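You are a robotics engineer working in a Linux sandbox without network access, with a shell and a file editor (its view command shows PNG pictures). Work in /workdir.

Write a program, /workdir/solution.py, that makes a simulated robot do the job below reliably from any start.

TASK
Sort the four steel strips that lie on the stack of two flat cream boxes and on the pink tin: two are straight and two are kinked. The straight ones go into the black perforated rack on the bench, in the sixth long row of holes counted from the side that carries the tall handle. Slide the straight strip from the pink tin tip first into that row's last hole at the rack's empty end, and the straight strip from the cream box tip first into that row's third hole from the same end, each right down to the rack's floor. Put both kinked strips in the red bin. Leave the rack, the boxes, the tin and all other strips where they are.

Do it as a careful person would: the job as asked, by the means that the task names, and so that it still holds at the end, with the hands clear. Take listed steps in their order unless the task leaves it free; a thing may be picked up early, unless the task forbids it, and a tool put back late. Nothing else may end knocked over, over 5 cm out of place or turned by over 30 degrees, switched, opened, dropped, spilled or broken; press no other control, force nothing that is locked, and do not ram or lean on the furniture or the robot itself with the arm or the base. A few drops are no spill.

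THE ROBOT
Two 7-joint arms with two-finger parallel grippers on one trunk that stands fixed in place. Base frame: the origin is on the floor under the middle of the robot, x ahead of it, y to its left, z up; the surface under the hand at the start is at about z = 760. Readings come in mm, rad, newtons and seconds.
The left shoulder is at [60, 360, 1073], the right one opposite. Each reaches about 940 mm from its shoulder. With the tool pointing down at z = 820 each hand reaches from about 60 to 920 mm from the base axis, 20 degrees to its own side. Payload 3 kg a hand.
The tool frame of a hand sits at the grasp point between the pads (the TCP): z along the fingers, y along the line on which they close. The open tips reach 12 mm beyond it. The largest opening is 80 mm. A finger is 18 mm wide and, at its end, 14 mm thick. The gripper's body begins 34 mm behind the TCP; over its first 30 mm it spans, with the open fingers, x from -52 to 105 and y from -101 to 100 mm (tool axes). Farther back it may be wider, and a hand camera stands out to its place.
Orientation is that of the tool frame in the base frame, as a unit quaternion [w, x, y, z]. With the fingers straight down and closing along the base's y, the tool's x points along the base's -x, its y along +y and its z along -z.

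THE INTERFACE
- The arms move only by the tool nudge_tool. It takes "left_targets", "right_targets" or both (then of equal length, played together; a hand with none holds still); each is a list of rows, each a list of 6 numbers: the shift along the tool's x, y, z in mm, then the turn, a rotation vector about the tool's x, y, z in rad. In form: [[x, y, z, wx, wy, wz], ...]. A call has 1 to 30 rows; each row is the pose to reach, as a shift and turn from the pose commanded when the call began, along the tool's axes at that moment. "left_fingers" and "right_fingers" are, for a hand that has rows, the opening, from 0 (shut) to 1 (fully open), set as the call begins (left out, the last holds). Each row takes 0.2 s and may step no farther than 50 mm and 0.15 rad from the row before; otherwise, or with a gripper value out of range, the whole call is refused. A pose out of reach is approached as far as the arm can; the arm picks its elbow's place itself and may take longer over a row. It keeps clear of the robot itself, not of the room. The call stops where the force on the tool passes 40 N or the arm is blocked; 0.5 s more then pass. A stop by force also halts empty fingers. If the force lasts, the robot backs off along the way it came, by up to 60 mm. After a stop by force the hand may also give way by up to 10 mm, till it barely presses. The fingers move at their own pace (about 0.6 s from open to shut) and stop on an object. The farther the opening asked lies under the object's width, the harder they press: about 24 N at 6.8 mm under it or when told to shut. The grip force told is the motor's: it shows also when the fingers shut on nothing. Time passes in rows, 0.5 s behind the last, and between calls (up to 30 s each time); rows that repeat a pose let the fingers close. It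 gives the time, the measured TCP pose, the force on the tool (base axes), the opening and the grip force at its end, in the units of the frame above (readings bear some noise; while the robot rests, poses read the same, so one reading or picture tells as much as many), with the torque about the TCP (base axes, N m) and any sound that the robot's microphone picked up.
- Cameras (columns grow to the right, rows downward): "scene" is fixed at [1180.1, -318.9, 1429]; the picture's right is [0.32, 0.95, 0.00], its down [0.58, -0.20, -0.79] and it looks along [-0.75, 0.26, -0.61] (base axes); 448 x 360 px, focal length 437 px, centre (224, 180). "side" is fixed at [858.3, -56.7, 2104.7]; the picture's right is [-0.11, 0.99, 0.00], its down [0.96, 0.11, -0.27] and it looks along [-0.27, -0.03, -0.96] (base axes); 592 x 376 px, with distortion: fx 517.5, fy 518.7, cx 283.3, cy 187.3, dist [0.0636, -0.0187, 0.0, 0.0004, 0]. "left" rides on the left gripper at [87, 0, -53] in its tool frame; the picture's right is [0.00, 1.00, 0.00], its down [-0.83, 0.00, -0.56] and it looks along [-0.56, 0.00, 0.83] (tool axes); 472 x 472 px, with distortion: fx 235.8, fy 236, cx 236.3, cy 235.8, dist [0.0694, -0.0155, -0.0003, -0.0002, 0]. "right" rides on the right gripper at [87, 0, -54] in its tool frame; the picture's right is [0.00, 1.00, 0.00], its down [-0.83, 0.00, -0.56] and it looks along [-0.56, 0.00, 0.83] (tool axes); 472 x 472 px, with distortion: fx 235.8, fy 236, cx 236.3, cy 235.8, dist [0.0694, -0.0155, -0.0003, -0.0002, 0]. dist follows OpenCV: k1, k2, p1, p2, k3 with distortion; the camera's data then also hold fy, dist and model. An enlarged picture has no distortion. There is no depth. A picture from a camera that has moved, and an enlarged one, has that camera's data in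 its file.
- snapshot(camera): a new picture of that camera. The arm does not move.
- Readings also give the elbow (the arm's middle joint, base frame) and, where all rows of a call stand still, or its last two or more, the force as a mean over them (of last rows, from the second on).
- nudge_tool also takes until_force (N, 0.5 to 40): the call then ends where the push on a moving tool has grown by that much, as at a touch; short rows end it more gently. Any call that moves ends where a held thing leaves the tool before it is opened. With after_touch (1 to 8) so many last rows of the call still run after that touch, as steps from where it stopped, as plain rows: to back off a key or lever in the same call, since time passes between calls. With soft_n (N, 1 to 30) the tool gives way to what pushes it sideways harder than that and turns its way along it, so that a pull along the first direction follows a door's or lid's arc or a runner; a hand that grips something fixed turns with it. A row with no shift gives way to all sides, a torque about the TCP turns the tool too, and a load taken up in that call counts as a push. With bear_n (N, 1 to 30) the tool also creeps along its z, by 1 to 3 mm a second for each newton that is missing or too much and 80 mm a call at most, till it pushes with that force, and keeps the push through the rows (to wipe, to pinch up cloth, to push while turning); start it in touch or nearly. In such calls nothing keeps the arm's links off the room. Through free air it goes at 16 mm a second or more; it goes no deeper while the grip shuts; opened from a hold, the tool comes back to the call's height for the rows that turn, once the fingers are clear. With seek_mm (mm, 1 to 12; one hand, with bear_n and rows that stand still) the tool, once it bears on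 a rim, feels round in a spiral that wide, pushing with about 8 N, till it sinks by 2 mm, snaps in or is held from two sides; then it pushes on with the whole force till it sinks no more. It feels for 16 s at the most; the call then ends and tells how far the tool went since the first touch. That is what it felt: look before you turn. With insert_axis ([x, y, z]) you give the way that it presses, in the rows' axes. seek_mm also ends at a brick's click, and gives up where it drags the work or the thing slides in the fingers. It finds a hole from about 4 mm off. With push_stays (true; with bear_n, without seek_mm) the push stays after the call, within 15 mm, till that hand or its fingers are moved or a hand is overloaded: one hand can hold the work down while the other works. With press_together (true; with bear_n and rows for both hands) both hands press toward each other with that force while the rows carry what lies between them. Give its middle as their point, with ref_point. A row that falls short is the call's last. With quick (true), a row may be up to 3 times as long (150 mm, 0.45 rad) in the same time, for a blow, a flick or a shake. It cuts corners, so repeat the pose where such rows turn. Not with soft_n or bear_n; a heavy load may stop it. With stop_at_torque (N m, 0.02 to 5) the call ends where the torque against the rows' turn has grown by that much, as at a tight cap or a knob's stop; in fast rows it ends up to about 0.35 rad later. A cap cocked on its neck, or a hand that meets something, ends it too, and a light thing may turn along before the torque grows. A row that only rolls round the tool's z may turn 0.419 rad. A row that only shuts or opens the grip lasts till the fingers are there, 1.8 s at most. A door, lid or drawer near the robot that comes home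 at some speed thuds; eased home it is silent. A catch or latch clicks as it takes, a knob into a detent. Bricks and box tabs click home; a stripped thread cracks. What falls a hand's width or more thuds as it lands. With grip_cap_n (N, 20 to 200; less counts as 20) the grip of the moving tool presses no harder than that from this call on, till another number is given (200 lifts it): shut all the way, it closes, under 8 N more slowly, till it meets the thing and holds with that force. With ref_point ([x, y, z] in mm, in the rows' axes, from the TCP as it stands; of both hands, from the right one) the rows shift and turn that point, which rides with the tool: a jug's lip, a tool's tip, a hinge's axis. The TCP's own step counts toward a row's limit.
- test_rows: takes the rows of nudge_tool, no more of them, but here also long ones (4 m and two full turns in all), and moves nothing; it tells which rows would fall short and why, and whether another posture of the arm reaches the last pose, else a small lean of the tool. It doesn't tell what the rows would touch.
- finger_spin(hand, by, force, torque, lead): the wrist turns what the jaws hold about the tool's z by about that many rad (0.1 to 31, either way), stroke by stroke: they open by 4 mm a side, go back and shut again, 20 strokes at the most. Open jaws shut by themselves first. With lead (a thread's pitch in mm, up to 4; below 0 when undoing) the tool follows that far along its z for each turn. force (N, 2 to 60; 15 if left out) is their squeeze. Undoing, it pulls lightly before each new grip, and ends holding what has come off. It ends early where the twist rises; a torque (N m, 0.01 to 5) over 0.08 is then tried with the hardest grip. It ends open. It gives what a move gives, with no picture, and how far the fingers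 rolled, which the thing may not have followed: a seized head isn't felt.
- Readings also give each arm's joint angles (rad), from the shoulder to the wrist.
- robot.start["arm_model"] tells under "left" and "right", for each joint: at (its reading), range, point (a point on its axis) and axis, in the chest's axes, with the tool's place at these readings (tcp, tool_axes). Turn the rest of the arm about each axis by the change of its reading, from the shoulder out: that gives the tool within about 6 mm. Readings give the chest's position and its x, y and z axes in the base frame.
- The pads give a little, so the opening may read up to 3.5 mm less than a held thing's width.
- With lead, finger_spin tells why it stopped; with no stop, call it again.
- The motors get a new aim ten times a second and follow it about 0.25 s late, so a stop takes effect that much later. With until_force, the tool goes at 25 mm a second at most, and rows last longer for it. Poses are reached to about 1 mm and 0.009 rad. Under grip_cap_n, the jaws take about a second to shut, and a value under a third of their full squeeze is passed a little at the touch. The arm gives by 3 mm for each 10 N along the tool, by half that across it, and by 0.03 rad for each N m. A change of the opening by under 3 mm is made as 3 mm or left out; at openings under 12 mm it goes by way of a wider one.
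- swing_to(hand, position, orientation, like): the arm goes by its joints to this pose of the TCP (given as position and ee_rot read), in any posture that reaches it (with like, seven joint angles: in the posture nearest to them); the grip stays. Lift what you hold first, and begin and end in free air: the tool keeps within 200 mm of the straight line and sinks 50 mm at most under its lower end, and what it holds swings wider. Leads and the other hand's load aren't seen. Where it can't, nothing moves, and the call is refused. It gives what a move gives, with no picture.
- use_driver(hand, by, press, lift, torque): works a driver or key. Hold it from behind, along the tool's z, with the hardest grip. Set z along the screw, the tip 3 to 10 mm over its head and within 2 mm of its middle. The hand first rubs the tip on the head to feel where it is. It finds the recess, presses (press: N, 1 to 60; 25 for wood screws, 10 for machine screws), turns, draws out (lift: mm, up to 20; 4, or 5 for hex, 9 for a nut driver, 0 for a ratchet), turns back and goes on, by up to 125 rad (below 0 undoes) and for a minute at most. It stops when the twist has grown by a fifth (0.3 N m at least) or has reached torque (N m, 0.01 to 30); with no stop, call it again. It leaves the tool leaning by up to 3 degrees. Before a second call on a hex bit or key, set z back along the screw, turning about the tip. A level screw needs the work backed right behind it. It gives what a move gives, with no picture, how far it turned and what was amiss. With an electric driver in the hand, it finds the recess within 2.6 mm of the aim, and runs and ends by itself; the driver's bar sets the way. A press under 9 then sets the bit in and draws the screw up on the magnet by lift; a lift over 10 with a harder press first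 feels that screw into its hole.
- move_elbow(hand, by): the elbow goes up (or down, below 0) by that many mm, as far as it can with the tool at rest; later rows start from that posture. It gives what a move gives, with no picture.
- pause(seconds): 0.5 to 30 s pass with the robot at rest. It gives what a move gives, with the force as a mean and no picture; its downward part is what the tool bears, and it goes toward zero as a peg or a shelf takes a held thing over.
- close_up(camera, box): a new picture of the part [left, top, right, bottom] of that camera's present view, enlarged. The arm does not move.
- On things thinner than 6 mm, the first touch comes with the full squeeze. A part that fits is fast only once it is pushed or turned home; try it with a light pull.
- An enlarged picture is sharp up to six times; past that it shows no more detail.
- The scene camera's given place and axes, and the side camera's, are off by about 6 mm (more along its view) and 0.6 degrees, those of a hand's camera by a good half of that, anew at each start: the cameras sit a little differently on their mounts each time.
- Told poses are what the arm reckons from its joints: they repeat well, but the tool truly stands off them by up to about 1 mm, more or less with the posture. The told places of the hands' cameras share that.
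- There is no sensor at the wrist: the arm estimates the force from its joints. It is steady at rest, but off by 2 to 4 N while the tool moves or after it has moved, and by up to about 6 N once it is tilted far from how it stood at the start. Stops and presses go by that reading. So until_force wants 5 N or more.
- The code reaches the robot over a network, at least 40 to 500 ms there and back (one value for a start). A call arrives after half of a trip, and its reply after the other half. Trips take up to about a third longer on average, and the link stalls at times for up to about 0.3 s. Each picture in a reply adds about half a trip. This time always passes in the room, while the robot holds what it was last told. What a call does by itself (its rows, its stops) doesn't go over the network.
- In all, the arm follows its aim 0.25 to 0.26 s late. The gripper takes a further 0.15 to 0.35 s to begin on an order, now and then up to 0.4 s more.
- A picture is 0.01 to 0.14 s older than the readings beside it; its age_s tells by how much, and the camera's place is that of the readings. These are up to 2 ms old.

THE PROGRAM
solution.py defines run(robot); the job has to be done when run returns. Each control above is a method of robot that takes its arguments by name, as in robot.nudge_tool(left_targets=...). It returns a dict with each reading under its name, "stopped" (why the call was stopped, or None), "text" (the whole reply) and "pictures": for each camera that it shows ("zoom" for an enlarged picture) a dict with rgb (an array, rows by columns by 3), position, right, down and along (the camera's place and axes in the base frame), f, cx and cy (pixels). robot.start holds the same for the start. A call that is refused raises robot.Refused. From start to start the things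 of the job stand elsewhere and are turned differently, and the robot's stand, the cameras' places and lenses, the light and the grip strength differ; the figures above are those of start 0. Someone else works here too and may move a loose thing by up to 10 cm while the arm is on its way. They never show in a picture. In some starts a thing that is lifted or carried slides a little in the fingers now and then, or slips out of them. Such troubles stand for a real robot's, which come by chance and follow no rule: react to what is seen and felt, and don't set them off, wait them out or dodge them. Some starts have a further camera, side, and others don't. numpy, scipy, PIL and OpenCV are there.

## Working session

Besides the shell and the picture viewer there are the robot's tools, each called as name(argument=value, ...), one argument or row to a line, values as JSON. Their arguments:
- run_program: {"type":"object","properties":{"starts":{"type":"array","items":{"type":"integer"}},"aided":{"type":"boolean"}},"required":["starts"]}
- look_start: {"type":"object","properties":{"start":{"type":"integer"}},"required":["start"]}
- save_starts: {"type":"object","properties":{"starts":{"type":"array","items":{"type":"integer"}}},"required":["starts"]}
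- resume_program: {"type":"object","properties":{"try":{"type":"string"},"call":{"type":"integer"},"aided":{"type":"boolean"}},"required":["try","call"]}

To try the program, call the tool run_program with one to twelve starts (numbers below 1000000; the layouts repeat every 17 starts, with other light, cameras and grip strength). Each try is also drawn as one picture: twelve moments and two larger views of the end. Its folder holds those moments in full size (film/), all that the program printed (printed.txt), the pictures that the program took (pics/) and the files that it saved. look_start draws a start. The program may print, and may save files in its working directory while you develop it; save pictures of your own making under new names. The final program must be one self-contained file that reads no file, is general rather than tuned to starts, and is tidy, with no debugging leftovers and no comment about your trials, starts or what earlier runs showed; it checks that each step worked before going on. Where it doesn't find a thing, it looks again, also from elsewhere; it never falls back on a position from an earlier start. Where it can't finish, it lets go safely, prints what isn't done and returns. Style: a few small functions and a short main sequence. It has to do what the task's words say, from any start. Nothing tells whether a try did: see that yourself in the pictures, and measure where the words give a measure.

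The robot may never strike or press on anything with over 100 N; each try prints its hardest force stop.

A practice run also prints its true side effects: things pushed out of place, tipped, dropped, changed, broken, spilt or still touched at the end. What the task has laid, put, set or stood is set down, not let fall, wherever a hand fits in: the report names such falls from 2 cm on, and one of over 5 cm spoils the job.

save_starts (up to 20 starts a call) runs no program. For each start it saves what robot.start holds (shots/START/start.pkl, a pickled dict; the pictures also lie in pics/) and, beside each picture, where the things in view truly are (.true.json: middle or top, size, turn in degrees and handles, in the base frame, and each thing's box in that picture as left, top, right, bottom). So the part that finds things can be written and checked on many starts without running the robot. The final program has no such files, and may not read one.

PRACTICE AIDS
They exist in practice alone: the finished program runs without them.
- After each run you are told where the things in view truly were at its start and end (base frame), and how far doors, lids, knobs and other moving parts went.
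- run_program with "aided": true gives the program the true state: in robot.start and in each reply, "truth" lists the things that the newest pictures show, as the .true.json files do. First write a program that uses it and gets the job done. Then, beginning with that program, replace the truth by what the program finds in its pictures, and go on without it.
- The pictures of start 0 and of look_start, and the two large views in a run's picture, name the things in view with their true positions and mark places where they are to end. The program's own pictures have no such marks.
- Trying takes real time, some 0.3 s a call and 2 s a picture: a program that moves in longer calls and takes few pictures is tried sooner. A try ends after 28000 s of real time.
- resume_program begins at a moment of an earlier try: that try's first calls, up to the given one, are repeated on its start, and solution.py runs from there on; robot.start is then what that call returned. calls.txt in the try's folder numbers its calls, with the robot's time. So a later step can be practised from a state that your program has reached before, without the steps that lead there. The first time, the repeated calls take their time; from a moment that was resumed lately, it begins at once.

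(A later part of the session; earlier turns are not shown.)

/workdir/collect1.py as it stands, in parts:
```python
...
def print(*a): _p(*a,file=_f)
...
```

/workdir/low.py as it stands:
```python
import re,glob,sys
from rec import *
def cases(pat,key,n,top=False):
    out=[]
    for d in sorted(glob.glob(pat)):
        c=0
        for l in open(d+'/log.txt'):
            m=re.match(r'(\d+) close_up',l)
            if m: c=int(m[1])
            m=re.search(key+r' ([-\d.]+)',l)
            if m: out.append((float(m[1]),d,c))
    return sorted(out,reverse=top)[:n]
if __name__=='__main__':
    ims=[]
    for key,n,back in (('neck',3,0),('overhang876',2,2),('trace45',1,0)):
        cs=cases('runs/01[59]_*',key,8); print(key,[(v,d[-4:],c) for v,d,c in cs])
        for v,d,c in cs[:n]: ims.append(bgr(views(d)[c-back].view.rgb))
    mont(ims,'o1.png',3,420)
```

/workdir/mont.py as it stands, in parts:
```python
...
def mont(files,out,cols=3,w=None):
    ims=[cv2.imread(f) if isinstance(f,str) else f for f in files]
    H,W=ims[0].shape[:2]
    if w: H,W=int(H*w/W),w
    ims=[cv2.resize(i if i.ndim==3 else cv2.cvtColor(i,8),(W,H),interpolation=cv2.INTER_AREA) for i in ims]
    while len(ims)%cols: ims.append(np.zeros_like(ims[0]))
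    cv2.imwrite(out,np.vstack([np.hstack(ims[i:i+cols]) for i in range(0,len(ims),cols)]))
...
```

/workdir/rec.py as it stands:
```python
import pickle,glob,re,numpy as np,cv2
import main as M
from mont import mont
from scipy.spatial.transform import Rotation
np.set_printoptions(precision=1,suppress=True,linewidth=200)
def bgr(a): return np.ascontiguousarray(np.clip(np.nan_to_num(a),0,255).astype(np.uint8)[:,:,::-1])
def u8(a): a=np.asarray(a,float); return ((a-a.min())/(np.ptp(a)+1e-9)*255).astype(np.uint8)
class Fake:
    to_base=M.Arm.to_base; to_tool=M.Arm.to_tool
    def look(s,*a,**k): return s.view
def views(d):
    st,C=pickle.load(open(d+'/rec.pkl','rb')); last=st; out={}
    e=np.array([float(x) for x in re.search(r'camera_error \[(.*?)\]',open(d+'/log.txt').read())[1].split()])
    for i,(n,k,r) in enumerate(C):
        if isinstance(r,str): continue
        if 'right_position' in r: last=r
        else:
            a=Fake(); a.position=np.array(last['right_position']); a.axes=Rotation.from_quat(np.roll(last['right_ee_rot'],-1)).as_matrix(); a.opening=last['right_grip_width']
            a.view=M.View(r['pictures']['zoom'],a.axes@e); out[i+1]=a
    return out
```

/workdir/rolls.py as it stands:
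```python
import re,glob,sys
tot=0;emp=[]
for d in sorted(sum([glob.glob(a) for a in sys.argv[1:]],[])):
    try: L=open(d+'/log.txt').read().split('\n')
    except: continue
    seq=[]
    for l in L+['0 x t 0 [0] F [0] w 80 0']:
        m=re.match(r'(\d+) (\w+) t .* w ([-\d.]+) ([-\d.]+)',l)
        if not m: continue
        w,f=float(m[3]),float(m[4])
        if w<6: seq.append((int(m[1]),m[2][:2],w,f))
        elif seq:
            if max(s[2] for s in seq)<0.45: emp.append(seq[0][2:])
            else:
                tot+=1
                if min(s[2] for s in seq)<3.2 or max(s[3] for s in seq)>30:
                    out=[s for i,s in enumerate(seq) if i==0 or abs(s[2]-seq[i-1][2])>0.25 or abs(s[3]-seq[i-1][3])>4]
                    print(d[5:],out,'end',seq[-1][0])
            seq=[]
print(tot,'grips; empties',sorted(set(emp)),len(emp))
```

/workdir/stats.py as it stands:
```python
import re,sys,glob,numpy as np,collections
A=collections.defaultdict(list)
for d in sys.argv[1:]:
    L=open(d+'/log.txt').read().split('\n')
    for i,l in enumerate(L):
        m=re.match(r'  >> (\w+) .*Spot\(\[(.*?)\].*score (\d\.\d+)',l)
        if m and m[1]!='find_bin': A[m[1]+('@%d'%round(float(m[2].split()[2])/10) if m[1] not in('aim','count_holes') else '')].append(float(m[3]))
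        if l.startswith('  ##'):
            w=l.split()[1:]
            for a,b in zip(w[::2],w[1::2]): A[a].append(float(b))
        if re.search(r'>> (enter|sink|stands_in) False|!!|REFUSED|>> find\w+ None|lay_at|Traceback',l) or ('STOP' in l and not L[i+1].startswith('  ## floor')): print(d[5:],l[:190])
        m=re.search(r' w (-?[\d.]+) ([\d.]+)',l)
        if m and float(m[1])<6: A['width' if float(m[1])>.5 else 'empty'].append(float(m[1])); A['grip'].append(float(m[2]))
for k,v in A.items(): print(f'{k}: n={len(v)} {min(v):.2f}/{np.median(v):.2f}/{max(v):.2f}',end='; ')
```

run_program(
  starts=[20001,31337,45678,52011,68420,77777,81234,99991,123456,234567,345678,456789],
)

```text
start 20001: the program ran to its end; ended at 229 s after 120 calls; force stops 0; side effects: none; picture: runs/025_start20001/film.png
truly, at the start (base frame, mm): steel strip middle [517.0, -10.0, 877.0], turned 0.0 degrees; rack hole 48 in row 6 top [767.0, -29.0, 790.0], turned -88.0 degrees; steel strip middle [434.0, 245.0, 857.0], turned 0.0 degrees; rack hole 46 in row 6 top [766.0, -3.0, 790.0], turned -88.0 degrees; kinked reject strip middle [434.0, 95.0, 857.0], turned 0.0 degrees; red reject bin middle [502.0, -198.0, 822.0], turned -80.0 degrees; kinked reject strip middle [434.0, 165.0, 857.0], turned 0.0 degrees; flat packing box middle [510.0, 230.0, 832.0], turned -90.0 degrees; flat packing box middle [510.0, 230.0, 784.0], turned -90.0 degrees; perforated coating rack middle [746.0, 284.0, 1189.0], turned -88.0 degrees; lid middle [520.0, 0.0, 867.0], turned -90.0 degrees; steel strip middle [736.0, -204.0, 761.0], turned 57.0 degrees; steel strip middle [759.0, -201.0, 761.0], turned 64.0 degrees; steel strip middle [745.0, -166.0, 761.0], turned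 49.0 degrees; tea tin middle [520.0, 0.0, 816.0], turned -90.0 degrees; steel strip middle [792.0, -196.0, 761.0], turned 70.0 degrees
truly, at the end (base frame, mm): steel strip middle [767.0, -34.0, 841.0], turned 82.0 degrees; rack hole 48 in row 6 top [767.0, -29.0, 790.0], turned -88.0 degrees; steel strip middle [763.0, 1.0, 842.0], turned -50.0 degrees; rack hole 46 in row 6 top [766.0, -3.0, 790.0], turned -88.0 degrees; kinked reject strip middle [506.0, -195.0, 765.0], turned 87.0 degrees; red reject bin middle [502.0, -198.0, 822.0], turned -80.0 degrees; kinked reject strip middle [511.0, -196.0, 765.0], turned 86.0 degrees; lid middle [520.0, 0.0, 867.0], turned -90.0 degrees; tea tin middle [520.0, 0.0, 816.0], turned -90.0 degrees; steel strip middle [736.0, -204.0, 761.0], turned 57.0 degrees; steel strip middle [745.0, -166.0, 761.0], turned 49.0 degrees; steel strip middle [759.0, -201.0, 761.0], turned 64.0 degrees; steel strip middle [750.0, -138.0, 761.0], turned 36.0 degrees; steel strip middle [792.0, -196.0, 761.0], turned 70.0 degrees; steel strip middle [846.0, -244.0, 761.0], turned -8.0 degrees; steel strip middle [840.0, -124.0, 761.0], turned 11.0 degrees

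start 31337: the program ran to its end; ended at 231 s after 120 calls; force stops 0; side effects: none; picture: runs/025_start31337/film.png
truly, at the start (base frame, mm): steel strip middle [567.0, -10.0, 877.0], turned 0.0 degrees; rack hole 48 in row 6 top [817.0, -29.0, 790.0], turned -88.0 degrees; steel strip middle [484.0, 245.0, 857.0], turned 0.0 degrees; rack hole 46 in row 6 top [816.0, -3.0, 790.0], turned -88.0 degrees; kinked reject strip middle [484.0, 95.0, 857.0], turned 0.0 degrees; red reject bin middle [535.0, -262.0, 822.0], turned -115.0 degrees; kinked reject strip middle [484.0, 165.0, 857.0], turned 0.0 degrees; flat packing box middle [560.0, 230.0, 832.0], turned -90.0 degrees; lid middle [570.0, 0.0, 867.0], turned -90.0 degrees; flat packing box middle [560.0, 230.0, 784.0], turned -90.0 degrees; perforated coating rack middle [796.0, 284.0, 1189.0], turned -88.0 degrees; tea tin middle [570.0, 0.0, 816.0], turned -90.0 degrees
truly, at the end (base frame, mm): steel strip middle [817.0, -35.0, 841.0], turned 85.0 degrees; rack hole 48 in row 6 top [817.0, -29.0, 790.0], turned -88.0 degrees; steel strip middle [822.0, 1.0, 841.0], turned -142.0 degrees; rack hole 46 in row 6 top [816.0, -3.0, 790.0], turned -88.0 degrees; kinked reject strip middle [539.0, -262.0, 766.0], turned 57.0 degrees; red reject bin middle [535.0, -262.0, 822.0], turned -115.0 degrees; kinked reject strip middle [545.0, -267.0, 765.0], turned 52.0 degrees; lid middle [570.0, 0.0, 867.0], turned -90.0 degrees; tea tin middle [570.0, 0.0, 816.0], turned -90.0 degrees; steel strip middle [786.0, -204.0, 761.0], turned 57.0 degrees; steel strip middle [795.0, -166.0, 761.0], turned 49.0 degrees; steel strip middle [809.0, -201.0, 761.0], turned 64.0 degrees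; steel strip middle [800.0, -138.0, 761.0], turned 36.0 degrees; steel strip middle [842.0, -196.0, 761.0], turned 70.0 degrees; steel strip middle [896.0, -244.0, 761.0], turned -8.0 degrees

start 45678: the program ran to its end; ended at 369 s after 202 calls; force stops 0; side effects: none; picture: runs/025_start45678/film.png
truly, at the start (base frame, mm): steel strip middle [517.0, -10.0, 877.0], turned 0.0 degrees; rack hole 48 in row 6 top [767.0, -29.0, 790.0], turned -88.0 degrees; steel strip middle [434.0, 245.0, 857.0], turned 0.0 degrees; rack hole 46 in row 6 top [766.0, -3.0, 790.0], turned -88.0 degrees; kinked reject strip middle [434.0, 95.0, 857.0], turned 0.0 degrees; red reject bin middle [581.0, -341.0, 822.0], turned 90.0 degrees; kinked reject strip middle [434.0, 165.0, 857.0], turned 0.0 degrees; flat packing box middle [510.0, 230.0, 832.0], turned -90.0 degrees; lid middle [520.0, 0.0, 867.0], turned -90.0 degrees; steel strip middle [736.0, -204.0, 761.0], turned 57.0 degrees; steel strip middle [745.0, -166.0, 761.0], turned 49.0 degrees; steel strip middle [759.0, -201.0, 761.0], turned 64.0 degrees; steel strip middle [750.0, -138.0, 761.0], turned 36.0 degrees; flat packing box middle [510.0, 230.0, 784.0], turned -90.0 degrees; steel strip middle [792.0, -196.0, 761.0], turned 70.0 degrees; tea tin middle [520.0, 0.0, 816.0], turned -90.0 degrees
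truly, at the end (base frame, mm): steel strip middle [184.0, 44.0, 47.0], turned -86.0 degrees; rack hole 48 in row 6 top [767.0, -29.0, 790.0], turned -88.0 degrees; steel strip middle [762.0, -4.0, 842.0], turned 12.0 degrees; rack hole 46 in row 6 top [766.0, -3.0, 790.0], turned -88.0 degrees; kinked reject strip middle [582.0, -337.0, 767.0], turned 75.0 degrees; red reject bin middle [581.0, -341.0, 823.0], turned 90.0 degrees; kinked reject strip middle [589.0, -343.0, 765.0], turned 61.0 degrees; steel strip middle [736.0, -204.0, 761.0], turned 57.0 degrees; steel strip middle [759.0, -201.0, 761.0], turned 64.0 degrees; steel strip middle [745.0, -166.0, 761.0], turned 49.0 degrees; steel strip middle [792.0, -196.0, 761.0], turned 70.0 degrees; steel strip middle [750.0, -138.0, 761.0], turned 36.0 degrees; steel strip middle [846.0, -244.0, 761.0], turned -8.0 degrees; lid middle [520.0, 0.0, 867.0], turned -90.0 degrees; steel strip middle [882.0, -225.0, 761.0], turned -22.0 degrees; steel strip middle [875.0, -186.0, 761.0], turned -6.0 degrees
Not done: straight strip from the tin into the last hole (the strip does not go into its hole; no such strip lies there; no such strip lies there)

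start 52011: the program ran to its end; ended at 234 s after 126 calls; force stops 0; side effects: none; picture: runs/025_start52011/film.png
truly, at the start (base frame, mm): steel strip middle [567.0, -60.0, 877.0], turned 0.0 degrees; rack hole 48 in row 6 top [817.0, -79.0, 790.0], turned -88.0 degrees; steel strip middle [484.0, 195.0, 857.0], turned 0.0 degrees; rack hole 46 in row 6 top [816.0, -53.0, 790.0], turned -88.0 degrees; kinked reject strip middle [484.0, 45.0, 857.0], turned 0.0 degrees; red reject bin middle [623.0, -299.0, 822.0], turned 101.0 degrees; kinked reject strip middle [484.0, 115.0, 857.0], turned 0.0 degrees; lid middle [570.0, -50.0, 867.0], turned -90.0 degrees; flat packing box middle [560.0, 180.0, 832.0], turned -90.0 degrees; tea tin middle [570.0, -50.0, 816.0], turned -90.0 degrees; flat packing box middle [560.0, 180.0, 784.0], turned -90.0 degrees; perforated coating rack middle [796.0, 234.0, 1189.0], turned -88.0 degrees
truly, at the end (base frame, mm): steel strip middle [817.0, -85.0, 841.0], turned 90.0 degrees; rack hole 48 in row 6 top [817.0, -79.0, 790.0], turned -88.0 degrees; steel strip middle [813.0, -58.0, 841.0], turned 57.0 degrees; rack hole 46 in row 6 top [816.0, -53.0, 790.0], turned -88.0 degrees; kinked reject strip middle [635.0, -295.0, 765.0], turned 95.0 degrees; red reject bin middle [623.0, -299.0, 822.0], turned 101.0 degrees; kinked reject strip middle [609.0, -302.0, 765.0], turned 92.0 degrees; steel strip middle [786.0, -254.0, 761.0], turned 57.0 degrees; steel strip middle [809.0, -251.0, 761.0], turned 64.0 degrees; steel strip middle [795.0, -216.0, 761.0], turned 49.0 degrees; lid middle [570.0, -50.0, 867.0], turned -90.0 degrees; steel strip middle [800.0, -188.0, 761.0], turned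 36.0 degrees; steel strip middle [842.0, -246.0, 761.0], turned 70.0 degrees; tea tin middle [570.0, -50.0, 816.0], turned -90.0 degrees; steel strip middle [896.0, -294.0, 761.0], turned -8.0 degrees; steel strip middle [890.0, -174.0, 761.0], turned 11.0 degrees

start 68420: the program ran to its end; ended at 248 s after 125 calls; force stops 0; side effects: none; picture: runs/025_start68420/film.png
truly, at the start (base frame, mm): steel strip middle [567.0, -60.0, 877.0], turned 0.0 degrees; rack hole 48 in row 6 top [817.0, -79.0, 790.0], turned -88.0 degrees; steel strip middle [484.0, 195.0, 857.0], turned 0.0 degrees; rack hole 46 in row 6 top [816.0, -53.0, 790.0], turned -88.0 degrees; kinked reject strip middle [484.0, 45.0, 857.0], turned 0.0 degrees; red reject bin middle [647.0, -472.0, 822.0], turned 97.0 degrees; kinked reject strip middle [484.0, 115.0, 857.0], turned 0.0 degrees; lid middle [570.0, -50.0, 867.0], turned -90.0 degrees; flat packing box middle [560.0, 180.0, 832.0], turned -90.0 degrees; tea tin middle [570.0, -50.0, 816.0], turned -90.0 degrees; perforated coating rack middle [796.0, 234.0, 1189.0], turned -88.0 degrees; flat packing box middle [560.0, 180.0, 784.0], turned -90.0 degrees; steel strip middle [817.0, 380.0, 841.0], turned 32.0 degrees; steel strip middle [786.0, -254.0, 761.0], turned 57.0 degrees; steel strip middle [795.0, -216.0, 761.0], turned 49.0 degrees; steel strip middle [822.0, 391.0, 841.0], turned 92.0 degrees
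truly, at the end (base frame, mm): steel strip middle [816.0, -84.0, 841.0], turned 74.0 degrees; rack hole 48 in row 6 top [817.0, -79.0, 790.0], turned -88.0 degrees; steel strip middle [811.0, -56.0, 841.0], turned 28.0 degrees; rack hole 46 in row 6 top [816.0, -53.0, 790.0], turned -88.0 degrees; kinked reject strip middle [652.0, -471.0, 766.0], turned 73.0 degrees; red reject bin middle [647.0, -472.0, 823.0], turned 97.0 degrees; kinked reject strip middle [656.0, -475.0, 765.0], turned 68.0 degrees; steel strip middle [786.0, -254.0, 761.0], turned 57.0 degrees; steel strip middle [809.0, -251.0, 761.0], turned 64.0 degrees; steel strip middle [842.0, -246.0, 761.0], turned 70.0 degrees; steel strip middle [896.0, -294.0, 761.0], turned -8.0 degrees; steel strip middle [795.0, -216.0, 761.0], turned 49.0 degrees; steel strip middle [800.0, -188.0, 761.0], turned 36.0 degrees; steel strip middle [932.0, -275.0, 761.0], turned -22.0 degrees; steel strip middle [925.0, -236.0, 761.0], turned -6.0 degrees

start 77777: the program ran to its end; ended at 242 s after 120 calls; force stops 0; side effects: none; picture: runs/025_start77777/film.png
truly, at the start (base frame, mm): steel strip middle [567.0, -10.0, 877.0], turned 0.0 degrees; rack hole 48 in row 6 top [817.0, -29.0, 790.0], turned -88.0 degrees; steel strip middle [484.0, 245.0, 857.0], turned 0.0 degrees; rack hole 46 in row 6 top [816.0, -3.0, 790.0], turned -88.0 degrees; kinked reject strip middle [484.0, 95.0, 857.0], turned 0.0 degrees; red reject bin middle [609.0, -239.0, 822.0], turned 25.0 degrees; kinked reject strip middle [484.0, 165.0, 857.0], turned 0.0 degrees; flat packing box middle [560.0, 230.0, 832.0], turned -90.0 degrees; lid middle [570.0, 0.0, 867.0], turned -90.0 degrees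; flat packing box middle [560.0, 230.0, 784.0], turned -90.0 degrees; tea tin middle [570.0, 0.0, 816.0], turned -90.0 degrees; perforated coating rack middle [796.0, 284.0, 1189.0], turned -88.0 degrees; steel strip middle [786.0, -204.0, 761.0], turned 57.0 degrees; steel strip middle [795.0, -166.0, 761.0], turned 49.0 degrees; steel strip middle [809.0, -201.0, 761.0], turned 64.0 degrees; steel strip middle [800.0, -138.0, 761.0], turned 36.0 degrees
truly, at the end (base frame, mm): steel strip middle [816.0, -34.0, 841.0], turned 81.0 degrees; rack hole 48 in row 6 top [817.0, -29.0, 790.0], turned -88.0 degrees; steel strip middle [822.0, 0.0, 841.0], turned -152.0 degrees; rack hole 46 in row 6 top [816.0, -3.0, 790.0], turned -88.0 degrees; kinked reject strip middle [611.0, -247.0, 766.0], turned 10.0 degrees; red reject bin middle [609.0, -239.0, 822.0], turned 25.0 degrees; kinked reject strip middle [609.0, -249.0, 765.0], turned 6.0 degrees; lid middle [570.0, 0.0, 867.0], turned -90.0 degrees; tea tin middle [570.0, 0.0, 816.0], turned -90.0 degrees; steel strip middle [786.0, -204.0, 761.0], turned 57.0 degrees; steel strip middle [795.0, -166.0, 761.0], turned 49.0 degrees; steel strip middle [809.0, -201.0, 761.0], turned 64.0 degrees; steel strip middle [800.0, -138.0, 761.0], turned 36.0 degrees; steel strip middle [842.0, -196.0, 761.0], turned 70.0 degrees; steel strip middle [896.0, -244.0, 761.0], turned -8.0 degrees; steel strip middle [890.0, -124.0, 761.0], turned 11.0 degrees

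start 81234: the program ran to its end; ended at 240 s after 123 calls; force stops 0; side effects: none; picture: runs/025_start81234/film.png
truly, at the start (base frame, mm): steel strip middle [567.0, -60.0, 877.0], turned 0.0 degrees; rack hole 48 in row 6 top [817.0, -79.0, 790.0], turned -88.0 degrees; steel strip middle [484.0, 195.0, 857.0], turned 0.0 degrees; rack hole 46 in row 6 top [816.0, -53.0, 790.0], turned -88.0 degrees; kinked reject strip middle [484.0, 45.0, 857.0], turned 0.0 degrees; red reject bin middle [623.0, -299.0, 822.0], turned 101.0 degrees; kinked reject strip middle [484.0, 115.0, 857.0], turned 0.0 degrees; flat packing box middle [560.0, 180.0, 832.0], turned -90.0 degrees; flat packing box middle [560.0, 180.0, 784.0], turned -90.0 degrees; perforated coating rack middle [796.0, 234.0, 1189.0], turned -88.0 degrees; lid middle [570.0, -50.0, 867.0], turned -90.0 degrees; tea tin middle [570.0, -50.0, 816.0], turned -90.0 degrees; steel strip middle [817.0, 380.0, 841.0], turned 32.0 degrees; steel strip middle [822.0, 391.0, 841.0], turned 92.0 degrees; steel strip middle [835.0, 371.0, 841.0], turned 92.0 degrees; steel strip middle [840.0, 361.0, 841.0], turned 152.0 degrees
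truly, at the end (base frame, mm): steel strip middle [817.0, -85.0, 841.0], turned 85.0 degrees; rack hole 48 in row 6 top [817.0, -79.0, 790.0], turned -88.0 degrees; steel strip middle [812.0, -55.0, 842.0], turned 20.0 degrees; rack hole 46 in row 6 top [816.0, -53.0, 790.0], turned -88.0 degrees; kinked reject strip middle [632.0, -295.0, 766.0], turned 100.0 degrees; red reject bin middle [623.0, -299.0, 822.0], turned 101.0 degrees; kinked reject strip middle [628.0, -297.0, 765.0], turned 90.0 degrees; steel strip middle [786.0, -254.0, 761.0], turned 57.0 degrees; steel strip middle [809.0, -251.0, 761.0], turned 64.0 degrees; steel strip middle [795.0, -216.0, 761.0], turned 49.0 degrees; lid middle [570.0, -50.0, 867.0], turned -90.0 degrees; steel strip middle [800.0, -188.0, 761.0], turned 36.0 degrees; steel strip middle [842.0, -246.0, 761.0], turned 70.0 degrees; tea tin middle [570.0, -50.0, 816.0], turned -90.0 degrees; steel strip middle [896.0, -294.0, 761.0], turned -8.0 degrees; steel strip middle [890.0, -174.0, 761.0], turned 11.0 degrees

start 99991: the program ran to its end; ended at 271 s after 123 calls; force stops 0; side effects: none; picture: runs/025_start99991/film.png
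truly, at the start (base frame, mm): steel strip middle [517.0, -10.0, 877.0], turned 0.0 degrees; rack hole 48 in row 6 top [767.0, -29.0, 790.0], turned -88.0 degrees; steel strip middle [434.0, 245.0, 857.0], turned 0.0 degrees; rack hole 46 in row 6 top [766.0, -2.0, 790.0], turned -88.0 degrees; kinked reject strip middle [434.0, 95.0, 857.0], turned 0.0 degrees; red reject bin middle [511.0, -358.0, 822.0], turned -146.0 degrees; kinked reject strip middle [434.0, 165.0, 857.0], turned 0.0 degrees; perforated coating rack middle [746.0, 284.0, 1189.0], turned -88.0 degrees; lid middle [520.0, 0.0, 867.0], turned -90.0 degrees; tea tin middle [520.0, 0.0, 816.0], turned -90.0 degrees; flat packing box middle [510.0, 230.0, 832.0], turned -90.0 degrees; steel strip middle [767.0, 430.0, 841.0], turned 32.0 degrees; steel strip middle [736.0, -204.0, 761.0], turned 57.0 degrees; steel strip middle [790.0, 412.0, 841.0], turned 152.0 degrees; steel strip middle [784.0, 421.0, 841.0], turned 92.0 degrees; steel strip middle [772.0, 441.0, 841.0], turned 92.0 degrees
truly, at the end (base frame, mm): steel strip middle [767.0, -34.0, 841.0], turned 81.0 degrees; rack hole 48 in row 6 top [767.0, -29.0, 790.0], turned -88.0 degrees; steel strip middle [762.0, -5.0, 841.0], turned 28.0 degrees; rack hole 46 in row 6 top [766.0, -2.0, 790.0], turned -88.0 degrees; kinked reject strip middle [517.0, -364.0, 765.0], turned 30.0 degrees; red reject bin middle [511.0, -358.0, 822.0], turned -146.0 degrees; kinked reject strip middle [514.0, -365.0, 765.0], turned 16.0 degrees; steel strip middle [736.0, -204.0, 761.0], turned 57.0 degrees; lid middle [520.0, 0.0, 867.0], turned -90.0 degrees; steel strip middle [759.0, -201.0, 761.0], turned 64.0 degrees; steel strip middle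 [745.0, -166.0, 761.0], turned 49.0 degrees; tea tin middle [520.0, 0.0, 816.0], turned -90.0 degrees; steel strip middle [792.0, -196.0, 761.0], turned 70.0 degrees; steel strip middle [750.0, -137.0, 761.0], turned 36.0 degrees

start 123456: the program ran to its end; ended at 253 s after 120 calls; force stops 0; side effects: none; picture: runs/025_start123456/film.png
truly, at the start (base frame, mm): steel strip middle [567.0, -10.0, 877.0], turned 0.0 degrees; rack hole 48 in row 6 top [817.0, -29.0, 790.0], turned -88.0 degrees; steel strip middle [484.0, 245.0, 857.0], turned 0.0 degrees; rack hole 46 in row 6 top [816.0, -3.0, 790.0], turned -88.0 degrees; kinked reject strip middle [484.0, 95.0, 857.0], turned 0.0 degrees; red reject bin middle [609.0, -239.0, 822.0], turned 25.0 degrees; kinked reject strip middle [484.0, 165.0, 857.0], turned 0.0 degrees; lid middle [570.0, 0.0, 867.0], turned -90.0 degrees; flat packing box middle [560.0, 230.0, 832.0], turned -90.0 degrees; tea tin middle [570.0, 0.0, 816.0], turned -90.0 degrees; flat packing box middle [560.0, 230.0, 784.0], turned -90.0 degrees; perforated coating rack middle [796.0, 284.0, 1189.0], turned -88.0 degrees; steel strip middle [786.0, -204.0, 761.0], turned 57.0 degrees
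truly, at the end (base frame, mm): steel strip middle [816.0, -35.0, 841.0], turned 79.0 degrees; rack hole 48 in row 6 top [817.0, -29.0, 790.0], turned -88.0 degrees; steel strip middle [821.0, -1.0, 841.0], turned -175.0 degrees; rack hole 46 in row 6 top [816.0, -3.0, 790.0], turned -88.0 degrees; kinked reject strip middle [616.0, -248.0, 765.0], turned 23.0 degrees; red reject bin middle [609.0, -239.0, 822.0], turned 25.0 degrees; kinked reject strip middle [611.0, -247.0, 765.0], turned 6.0 degrees; lid middle [570.0, 0.0, 867.0], turned -90.0 degrees; tea tin middle [570.0, 0.0, 816.0], turned -90.0 degrees; steel strip middle [786.0, -204.0, 761.0], turned 57.0 degrees; steel strip middle [795.0, -166.0, 761.0], turned 49.0 degrees; steel strip middle [809.0, -201.0, 761.0], turned 64.0 degrees; steel strip middle [800.0, -138.0, 761.0], turned 36.0 degrees; steel strip middle [842.0, -196.0, 761.0], turned 70.0 degrees; steel strip middle [896.0, -244.0, 761.0], turned -8.0 degrees; steel strip middle [890.0, -124.0, 761.0], turned 11.0 degrees

start 234567: the program ran to its end; ended at 241 s after 123 calls; force stops 0; side effects: none; picture: runs/025_start234567/film.png
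truly, at the start (base frame, mm): steel strip middle [567.0, -10.0, 877.0], turned 0.0 degrees; rack hole 48 in row 6 top [817.0, -29.0, 790.0], turned -88.0 degrees; steel strip middle [484.0, 245.0, 857.0], turned 0.0 degrees; rack hole 46 in row 6 top [816.0, -3.0, 790.0], turned -88.0 degrees; kinked reject strip middle [484.0, 95.0, 857.0], turned 0.0 degrees; red reject bin middle [544.0, -273.0, 822.0], turned 173.0 degrees; kinked reject strip middle [484.0, 165.0, 857.0], turned 0.0 degrees; flat packing box middle [560.0, 230.0, 832.0], turned -90.0 degrees; lid middle [570.0, 0.0, 867.0], turned -90.0 degrees; flat packing box middle [560.0, 230.0, 784.0], turned -90.0 degrees; tea tin middle [570.0, 0.0, 816.0], turned -90.0 degrees; perforated coating rack middle [796.0, 284.0, 1189.0], turned -88.0 degrees
truly, at the end (base frame, mm): steel strip middle [816.0, -34.0, 841.0], turned 74.0 degrees; rack hole 48 in row 6 top [817.0, -29.0, 790.0], turned -88.0 degrees; steel strip middle [813.0, -5.0, 842.0], turned 23.0 degrees; rack hole 46 in row 6 top [816.0, -3.0, 790.0], turned -88.0 degrees; kinked reject strip middle [541.0, -286.0, 765.0], turned -22.0 degrees; red reject bin middle [544.0, -273.0, 822.0], turned 173.0 degrees; kinked reject strip middle [543.0, -279.0, 765.0], turned -24.0 degrees; lid middle [570.0, 0.0, 867.0], turned -90.0 degrees; tea tin middle [570.0, 0.0, 816.0], turned -90.0 degrees; steel strip middle [786.0, -204.0, 761.0], turned 57.0 degrees; steel strip middle [795.0, -166.0, 761.0], turned 49.0 degrees; steel strip middle [809.0, -201.0, 761.0], turned 64.0 degrees; steel strip middle [800.0, -138.0, 761.0], turned 36.0 degrees; steel strip middle [842.0, -196.0, 761.0], turned 70.0 degrees; steel strip middle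 [896.0, -244.0, 761.0], turned -8.0 degrees

start 345678: the program ran to its end; ended at 235 s after 120 calls; force stops 0; side effects: none; picture: runs/025_start345678/film.png
truly, at the start (base frame, mm): steel strip middle [567.0, -10.0, 877.0], turned 0.0 degrees; rack hole 48 in row 6 top [817.0, -29.0, 790.0], turned -88.0 degrees; steel strip middle [484.0, 245.0, 857.0], turned 0.0 degrees; rack hole 46 in row 6 top [816.0, -3.0, 790.0], turned -88.0 degrees; kinked reject strip middle [484.0, 95.0, 857.0], turned 0.0 degrees; red reject bin middle [633.0, -279.0, 822.0], turned 174.0 degrees; kinked reject strip middle [484.0, 165.0, 857.0], turned 0.0 degrees; flat packing box middle [560.0, 230.0, 832.0], turned -90.0 degrees; perforated coating rack middle [796.0, 284.0, 1189.0], turned -88.0 degrees; flat packing box middle [560.0, 230.0, 784.0], turned -90.0 degrees; lid middle [570.0, 0.0, 867.0], turned -90.0 degrees; steel strip middle [817.0, 430.0, 841.0], turned 32.0 degrees; steel strip middle [822.0, 441.0, 841.0], turned 92.0 degrees; steel strip middle [835.0, 421.0, 841.0], turned 92.0 degrees; steel strip middle [840.0, 411.0, 841.0], turned 152.0 degrees; steel strip middle [822.0, 454.0, 841.0], turned 92.0 degrees
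truly, at the end (base frame, mm): steel strip middle [817.0, -35.0, 841.0], turned 90.0 degrees; rack hole 48 in row 6 top [817.0, -29.0, 790.0], turned -88.0 degrees; steel strip middle [822.0, 0.0, 841.0], turned -153.0 degrees; rack hole 46 in row 6 top [816.0, -3.0, 790.0], turned -88.0 degrees; kinked reject strip middle [635.0, -281.0, 765.0], turned -27.0 degrees; red reject bin middle [633.0, -279.0, 822.0], turned 174.0 degrees; kinked reject strip middle [628.0, -286.0, 765.0], turned -29.0 degrees; lid middle [570.0, 0.0, 867.0], turned -90.0 degrees; steel strip middle [786.0, -204.0, 761.0], turned 57.0 degrees; steel strip middle [809.0, -201.0, 761.0], turned 64.0 degrees; steel strip middle [795.0, -166.0, 761.0], turned 49.0 degrees; tea tin middle [570.0, 0.0, 816.0], turned -90.0 degrees; steel strip middle [800.0, -138.0, 761.0], turned 36.0 degrees; steel strip middle [842.0, -196.0, 761.0], turned 70.0 degrees; steel strip middle [896.0, -244.0, 761.0], turned -8.0 degrees; steel strip middle [890.0, -124.0, 761.0], turned 11.0 degrees

start 456789: the program ran to its end; ended at 232 s after 120 calls; force stops 0; side effects: none; picture: runs/025_start456789/film.png
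truly, at the start (base frame, mm): steel strip middle [517.0, -10.0, 877.0], turned 0.0 degrees; rack hole 48 in row 6 top [767.0, -29.0, 790.0], turned -88.0 degrees; steel strip middle [434.0, 245.0, 857.0], turned 0.0 degrees; rack hole 46 in row 6 top [766.0, -3.0, 790.0], turned -88.0 degrees; kinked reject strip middle [434.0, 95.0, 857.0], turned 0.0 degrees; red reject bin middle [581.0, -341.0, 822.0], turned 90.0 degrees; kinked reject strip middle [434.0, 165.0, 857.0], turned 0.0 degrees; perforated coating rack middle [746.0, 284.0, 1189.0], turned -88.0 degrees; flat packing box middle [510.0, 230.0, 832.0], turned -90.0 degrees; lid middle [520.0, 0.0, 867.0], turned -90.0 degrees; steel strip middle [767.0, 430.0, 841.0], turned 32.0 degrees; steel strip middle [790.0, 411.0, 841.0], turned 152.0 degrees; steel strip middle [785.0, 421.0, 841.0], turned 92.0 degrees; flat packing box middle [510.0, 230.0, 784.0], turned -90.0 degrees; steel strip middle [772.0, 441.0, 841.0], turned 92.0 degrees; steel strip middle [796.0, 428.0, 841.0], turned 92.0 degrees
truly, at the end (base frame, mm): steel strip middle [768.0, -35.0, 841.0], turned 88.0 degrees; rack hole 48 in row 6 top [767.0, -29.0, 790.0], turned -88.0 degrees; steel strip middle [762.0, -6.0, 842.0], turned 38.0 degrees; rack hole 46 in row 6 top [766.0, -3.0, 790.0], turned -88.0 degrees; kinked reject strip middle [590.0, -343.0, 767.0], turned 83.0 degrees; red reject bin middle [581.0, -341.0, 823.0], turned 90.0 degrees; kinked reject strip middle [582.0, -337.0, 765.0], turned 84.0 degrees; steel strip middle [736.0, -204.0, 761.0], turned 57.0 degrees; steel strip middle [759.0, -201.0, 761.0], turned 64.0 degrees; steel strip middle [745.0, -166.0, 761.0], turned 49.0 degrees; steel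 strip middle [792.0, -196.0, 761.0], turned 70.0 degrees; steel strip middle [750.0, -138.0, 761.0], turned 36.0 degrees; steel strip middle [846.0, -244.0, 761.0], turned -8.0 degrees; lid middle [520.0, 0.0, 867.0], turned -90.0 degrees; steel strip middle [882.0, -225.0, 761.0], turned -22.0 degrees; steel strip middle [875.0, -186.0, 761.0], turned -6.0 degrees
```

```bash
cd /workdir && python3 stats.py runs/025_* | cut -c1-900; python3 rolls.py 'runs/025*' | grep -E " [01]\.[0-9], " | cut -c1-200
```

```text
025_start45678   >> enter False
025_start45678   >> enter False
025_start45678   >> enter False
025_start45678   >> enter False
025_start45678   !! put_in_rack Failed('the strip does not go into its hole')
025_start45678   !! examine Failed('no such strip lies there')
025_start45678   !! ready_strip Failed('no such strip lies there')
025_start45678   !! pick Failed('no such strip lies there')
025_start45678   !! put_in_rack Failed('no such strip lies there')
025_start45678   !! examine Failed('no such strip lies there')
025_start45678   !! ready_strip Failed('no such strip lies there')
025_start45678   !! pick Failed('no such strip lies there')
025_start45678   !! put_in_rack Failed('no such strip lies there')
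025_start68420 6 swing_to REFUSED it found no way there; nothing moved [600.0, 60.0, 1180.0]
find_top@86: n=48 0.81/0.99/1.19; handle: n=26 0.39/0.57/0.73; find_rack@83: n=26 0.72/0.81/0.88; find_top@88: n=16 0.44/0.73/0.78; neck: n=48 6.63/16.35/29.73; shift: n=48 -0.75/0.00/1.25; examine@88: n=24 0.52/0.58/0.65; overhang876: n=12 3.90/13.05/16.20; ready_strip@88: n=12 0.52/0.57/0.61; width: n=466 0.70/3.40/3.50; grip: n=548 0.00/20.70/44.30; count_holes: n=24 0.75/0.83/0.88; trace80: n=84 0.45/0.74/0.86; aim: n=27 0.55/0.66/0.72; entry: n=27 0.24/1.13/34.46; floor: n=23 -1.40/-0.10/0.70; trace45: n=23 0.29/0.74/0.85; examine@86: n=72 0.71/0.78/0.86; overhang856: n=36 13.20/18.40/22.80; ready_strip@86: n=36 0.71/0.78/0.84; binres: n=48 0.57/1.44/2.11; empty: n=82 0.00/0.00/0.40; 
025_start123456 [(49, 'nu', 3.4, 22.5), (52, 'sw', 0.7, 44.0)] end 66
025_start20001 [(49, 'nu', 3.3, 24.8), (52, 'sw', 1.1, 22.5)] end 66
025_start45678 [(18, 'nu', 3.5, 22.0), (21, 'sw', 0.3, 42.0)] end 91
025_start456789 [(18, 'nu', 3.4, 19.0), (31, 'nu', 1.4, 13.8), (32, 'nu', 1.1, 25.8)] end 32
025_start456789 [(81, 'nu', 3.4, 20.6), (90, 'nu', 1.3, 26.1)] end 90
025_start52011 [(87, 'nu', 3.5, 19.8), (94, 'nu', 1.2, 18.7)] end 96
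```

```bash
cd /workdir && sed -n '/^20 /,/^41 /p' runs/025_start45678/log.txt | grep -v close_up | cut -c1-100; echo; grep -A12 "put_in_rack Failed('the strip does" runs/025_start45678/log.txt | cut -c1-100; echo; sed -n '1,/>> enter/p' runs/024*/log.txt | grep -v close_up | cut -c1-90; python3 - <<'E'
from low import *
V=views('runs/025_start45678'); ks=[k for k in V if 23<k<36]; print(ks)
ims=[bgr(V[k].view.rgb) for k in (ks[0],ks[2],ks[4])]
f=sorted(glob.glob('runs/024*/pics/*zoom*.png')); print(len(f))
mont(ims+[f[1],f[-2],f[-1]],'o1.png',3,420)
E
```

```text
20 nudge_tool t 49.6 [465.7, -9.9, 1033.6] F [-0.5, -0.7, -0.2] w 3.5 22.1  
  >> pick [[-5.   0.   3. ] [71.4 -0.  74.3]]
21 swing_to t 53.4 [748.4, -35.9, 1019.7] F [-1.0, -0.1, 1.5] w 0.3 42.0  
  >> count_holes Spot([765.9 -27.1 830. ] yaw 92.0 score 0.85)
23 swing_to t 56.5 [760.8, -28.9, 1018.0] F [-1.7, -0.8, 0.9] w 0.3 41.8  
24 nudge_tool t 58.4 [761.4, -30.4, 945.4] F [-1.7, -0.9, 1.0] w 0.3 41.5  
  ## trace80 0.67
  >> measure_grip [[-9.8 -1.1 -1.4] [71.6  0.1 64.1]]
27 nudge_tool t 61.2 [760.7, -29.8, 938.4] F [-2.1, -1.1, 1.3] w 0.3 42.4  
  ## trace80 0.72
  >> measure_grip [[-12.9   0.5  -3.9] [ 75.3  -0.8  52.1]]
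30 nudge_tool t 63.8 [762.9, -30.5, 933.8] F [-1.3, 0.0, 0.3] w 0.3 42.0  
  ## trace80 0.76
  >> measure_grip [[-12.9   0.7  -3.9] [ 74.2   0.3  53.9]]
33 nudge_tool t 66.5 [762.9, -30.0, 934.3] F [-1.3, -1.8, -1.8] w 0.3 42.0  
  ## trace80 0.70
  >> measure_grip [[-9.6 -1.  -1.7] [73.  -0.5 62.3]]
  >> aim (Spot([766.2 -28.  830.5] yaw 92.0 score 0.62), [[-9.6 -1.  -1.7] [73.  -0.5 62.3]])
36 nudge_tool t 69.5 [762.4, -29.8, 929.7] F [-2.2, -0.7, 1.3] w 0.3 42.5  
37 nudge_tool t 72.0 [761.6, -28.8, 917.5] F [0.0, -1.2, 2.6] w 0.3 42.0  
  ## trace80 0.74
  ## entry 13.34
  >> enter False
39 nudge_tool t 73.9 [760.8, -28.8, 937.0] F [-2.0, -0.9, -1.8] w 0.3 41.6  
40 nudge_tool t 75.0 [762.4, -29.6, 938.8] F [-2.7, -1.0, -0.9] w 0.3 41.8  

  !! put_in_rack Failed('the strip does not go into its hole')
88 nudge_tool t 121.6 [776.8, -25.6, 1009.9] F [-1.1, -0.6, -2.3] w 0.3 42.1  
89 swing_to t 126.9 [464.7, -10.5, 1032.6] F [-0.7, 0.3, 0.7] w 0.3 41.7  
90 nudge_tool t 128.6 [465.4, -10.6, 913.6] F [-1.2, 0.1, 1.2] w 0.3 41.8  
91 nudge_tool t 132.3 [464.9, -9.8, 883.9] F [-1.2, -1.5, 1.5] w 0.3 42.3  
92 nudge_tool t 135.6 [465.0, -9.9, 883.9] F [-1.2, -1.5, 1.5] w 20.3 0.1  
93 nudge_tool t 137.5 [464.0, -10.7, 1032.6] F [-3.0, -0.6, -0.5] w 20.3 0.1  
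94 nudge_tool t 141.2 [464.1, -10.7, 1032.7] F [-2.7, -0.3, -0.2] w 79.8 0.0  
  >> let_go None
95 swing_to t 145.0 [600.4, 59.9, 1179.7] F [-1.8, -2.5, 0.8] w 79.8 0.1  
96 close_up
  ## handle 0.61
  >> find_rack Spot([767.6 -27.5 830. ] yaw 92.0 score 0.85)

1 snapshot
2 swing_to t 47.3 [799.2, -87.8, 1020.3] F [-1.6, 0.6, 1.6] w 0.3 42.2  
  >> count_holes Spot([817.  -78.3 828. ] yaw 92.0 score 0.82)
4 swing_to t 50.2 [812.1, -81.1, 1015.4] F [0.4, 0.7, 1.1] w 0.5 42.5  
5 nudge_tool t 52.0 [811.8, -80.9, 942.8] F [1.6, -0.6, 1.3] w 0.5 42.0  
  ## trace80 0.77
  >> measure_grip [[-0.8  0.7  6.9] [68.5 -0.5 85.1]]
8 nudge_tool t 54.7 [811.7, -82.8, 952.1] F [1.6, -0.2, 1.2] w 0.5 42.0  
  ## trace80 0.79
  >> measure_grip [[ 0.  -0.6  7.9] [68.9 -0.1 86.5]]
  >> aim (Spot([816.4 -79.2 830.5] yaw 92.0 score 0.73), [[ 0.  -0.6  7.9] [68.9 -0.1 86.5
11 nudge_tool t 57.9 [811.9, -80.9, 944.9] F [-0.4, 0.5, 1.8] w 0.5 41.8  
12 nudge_tool t 60.6 [811.1, -81.2, 934.8] F [1.0, 0.3, 7.1] w 0.3 41.9  
  ## trace80 0.78
  ## entry 3.04
  >> enter True
[25, 26, 28, 29, 31, 32, 34, 35]
7
```

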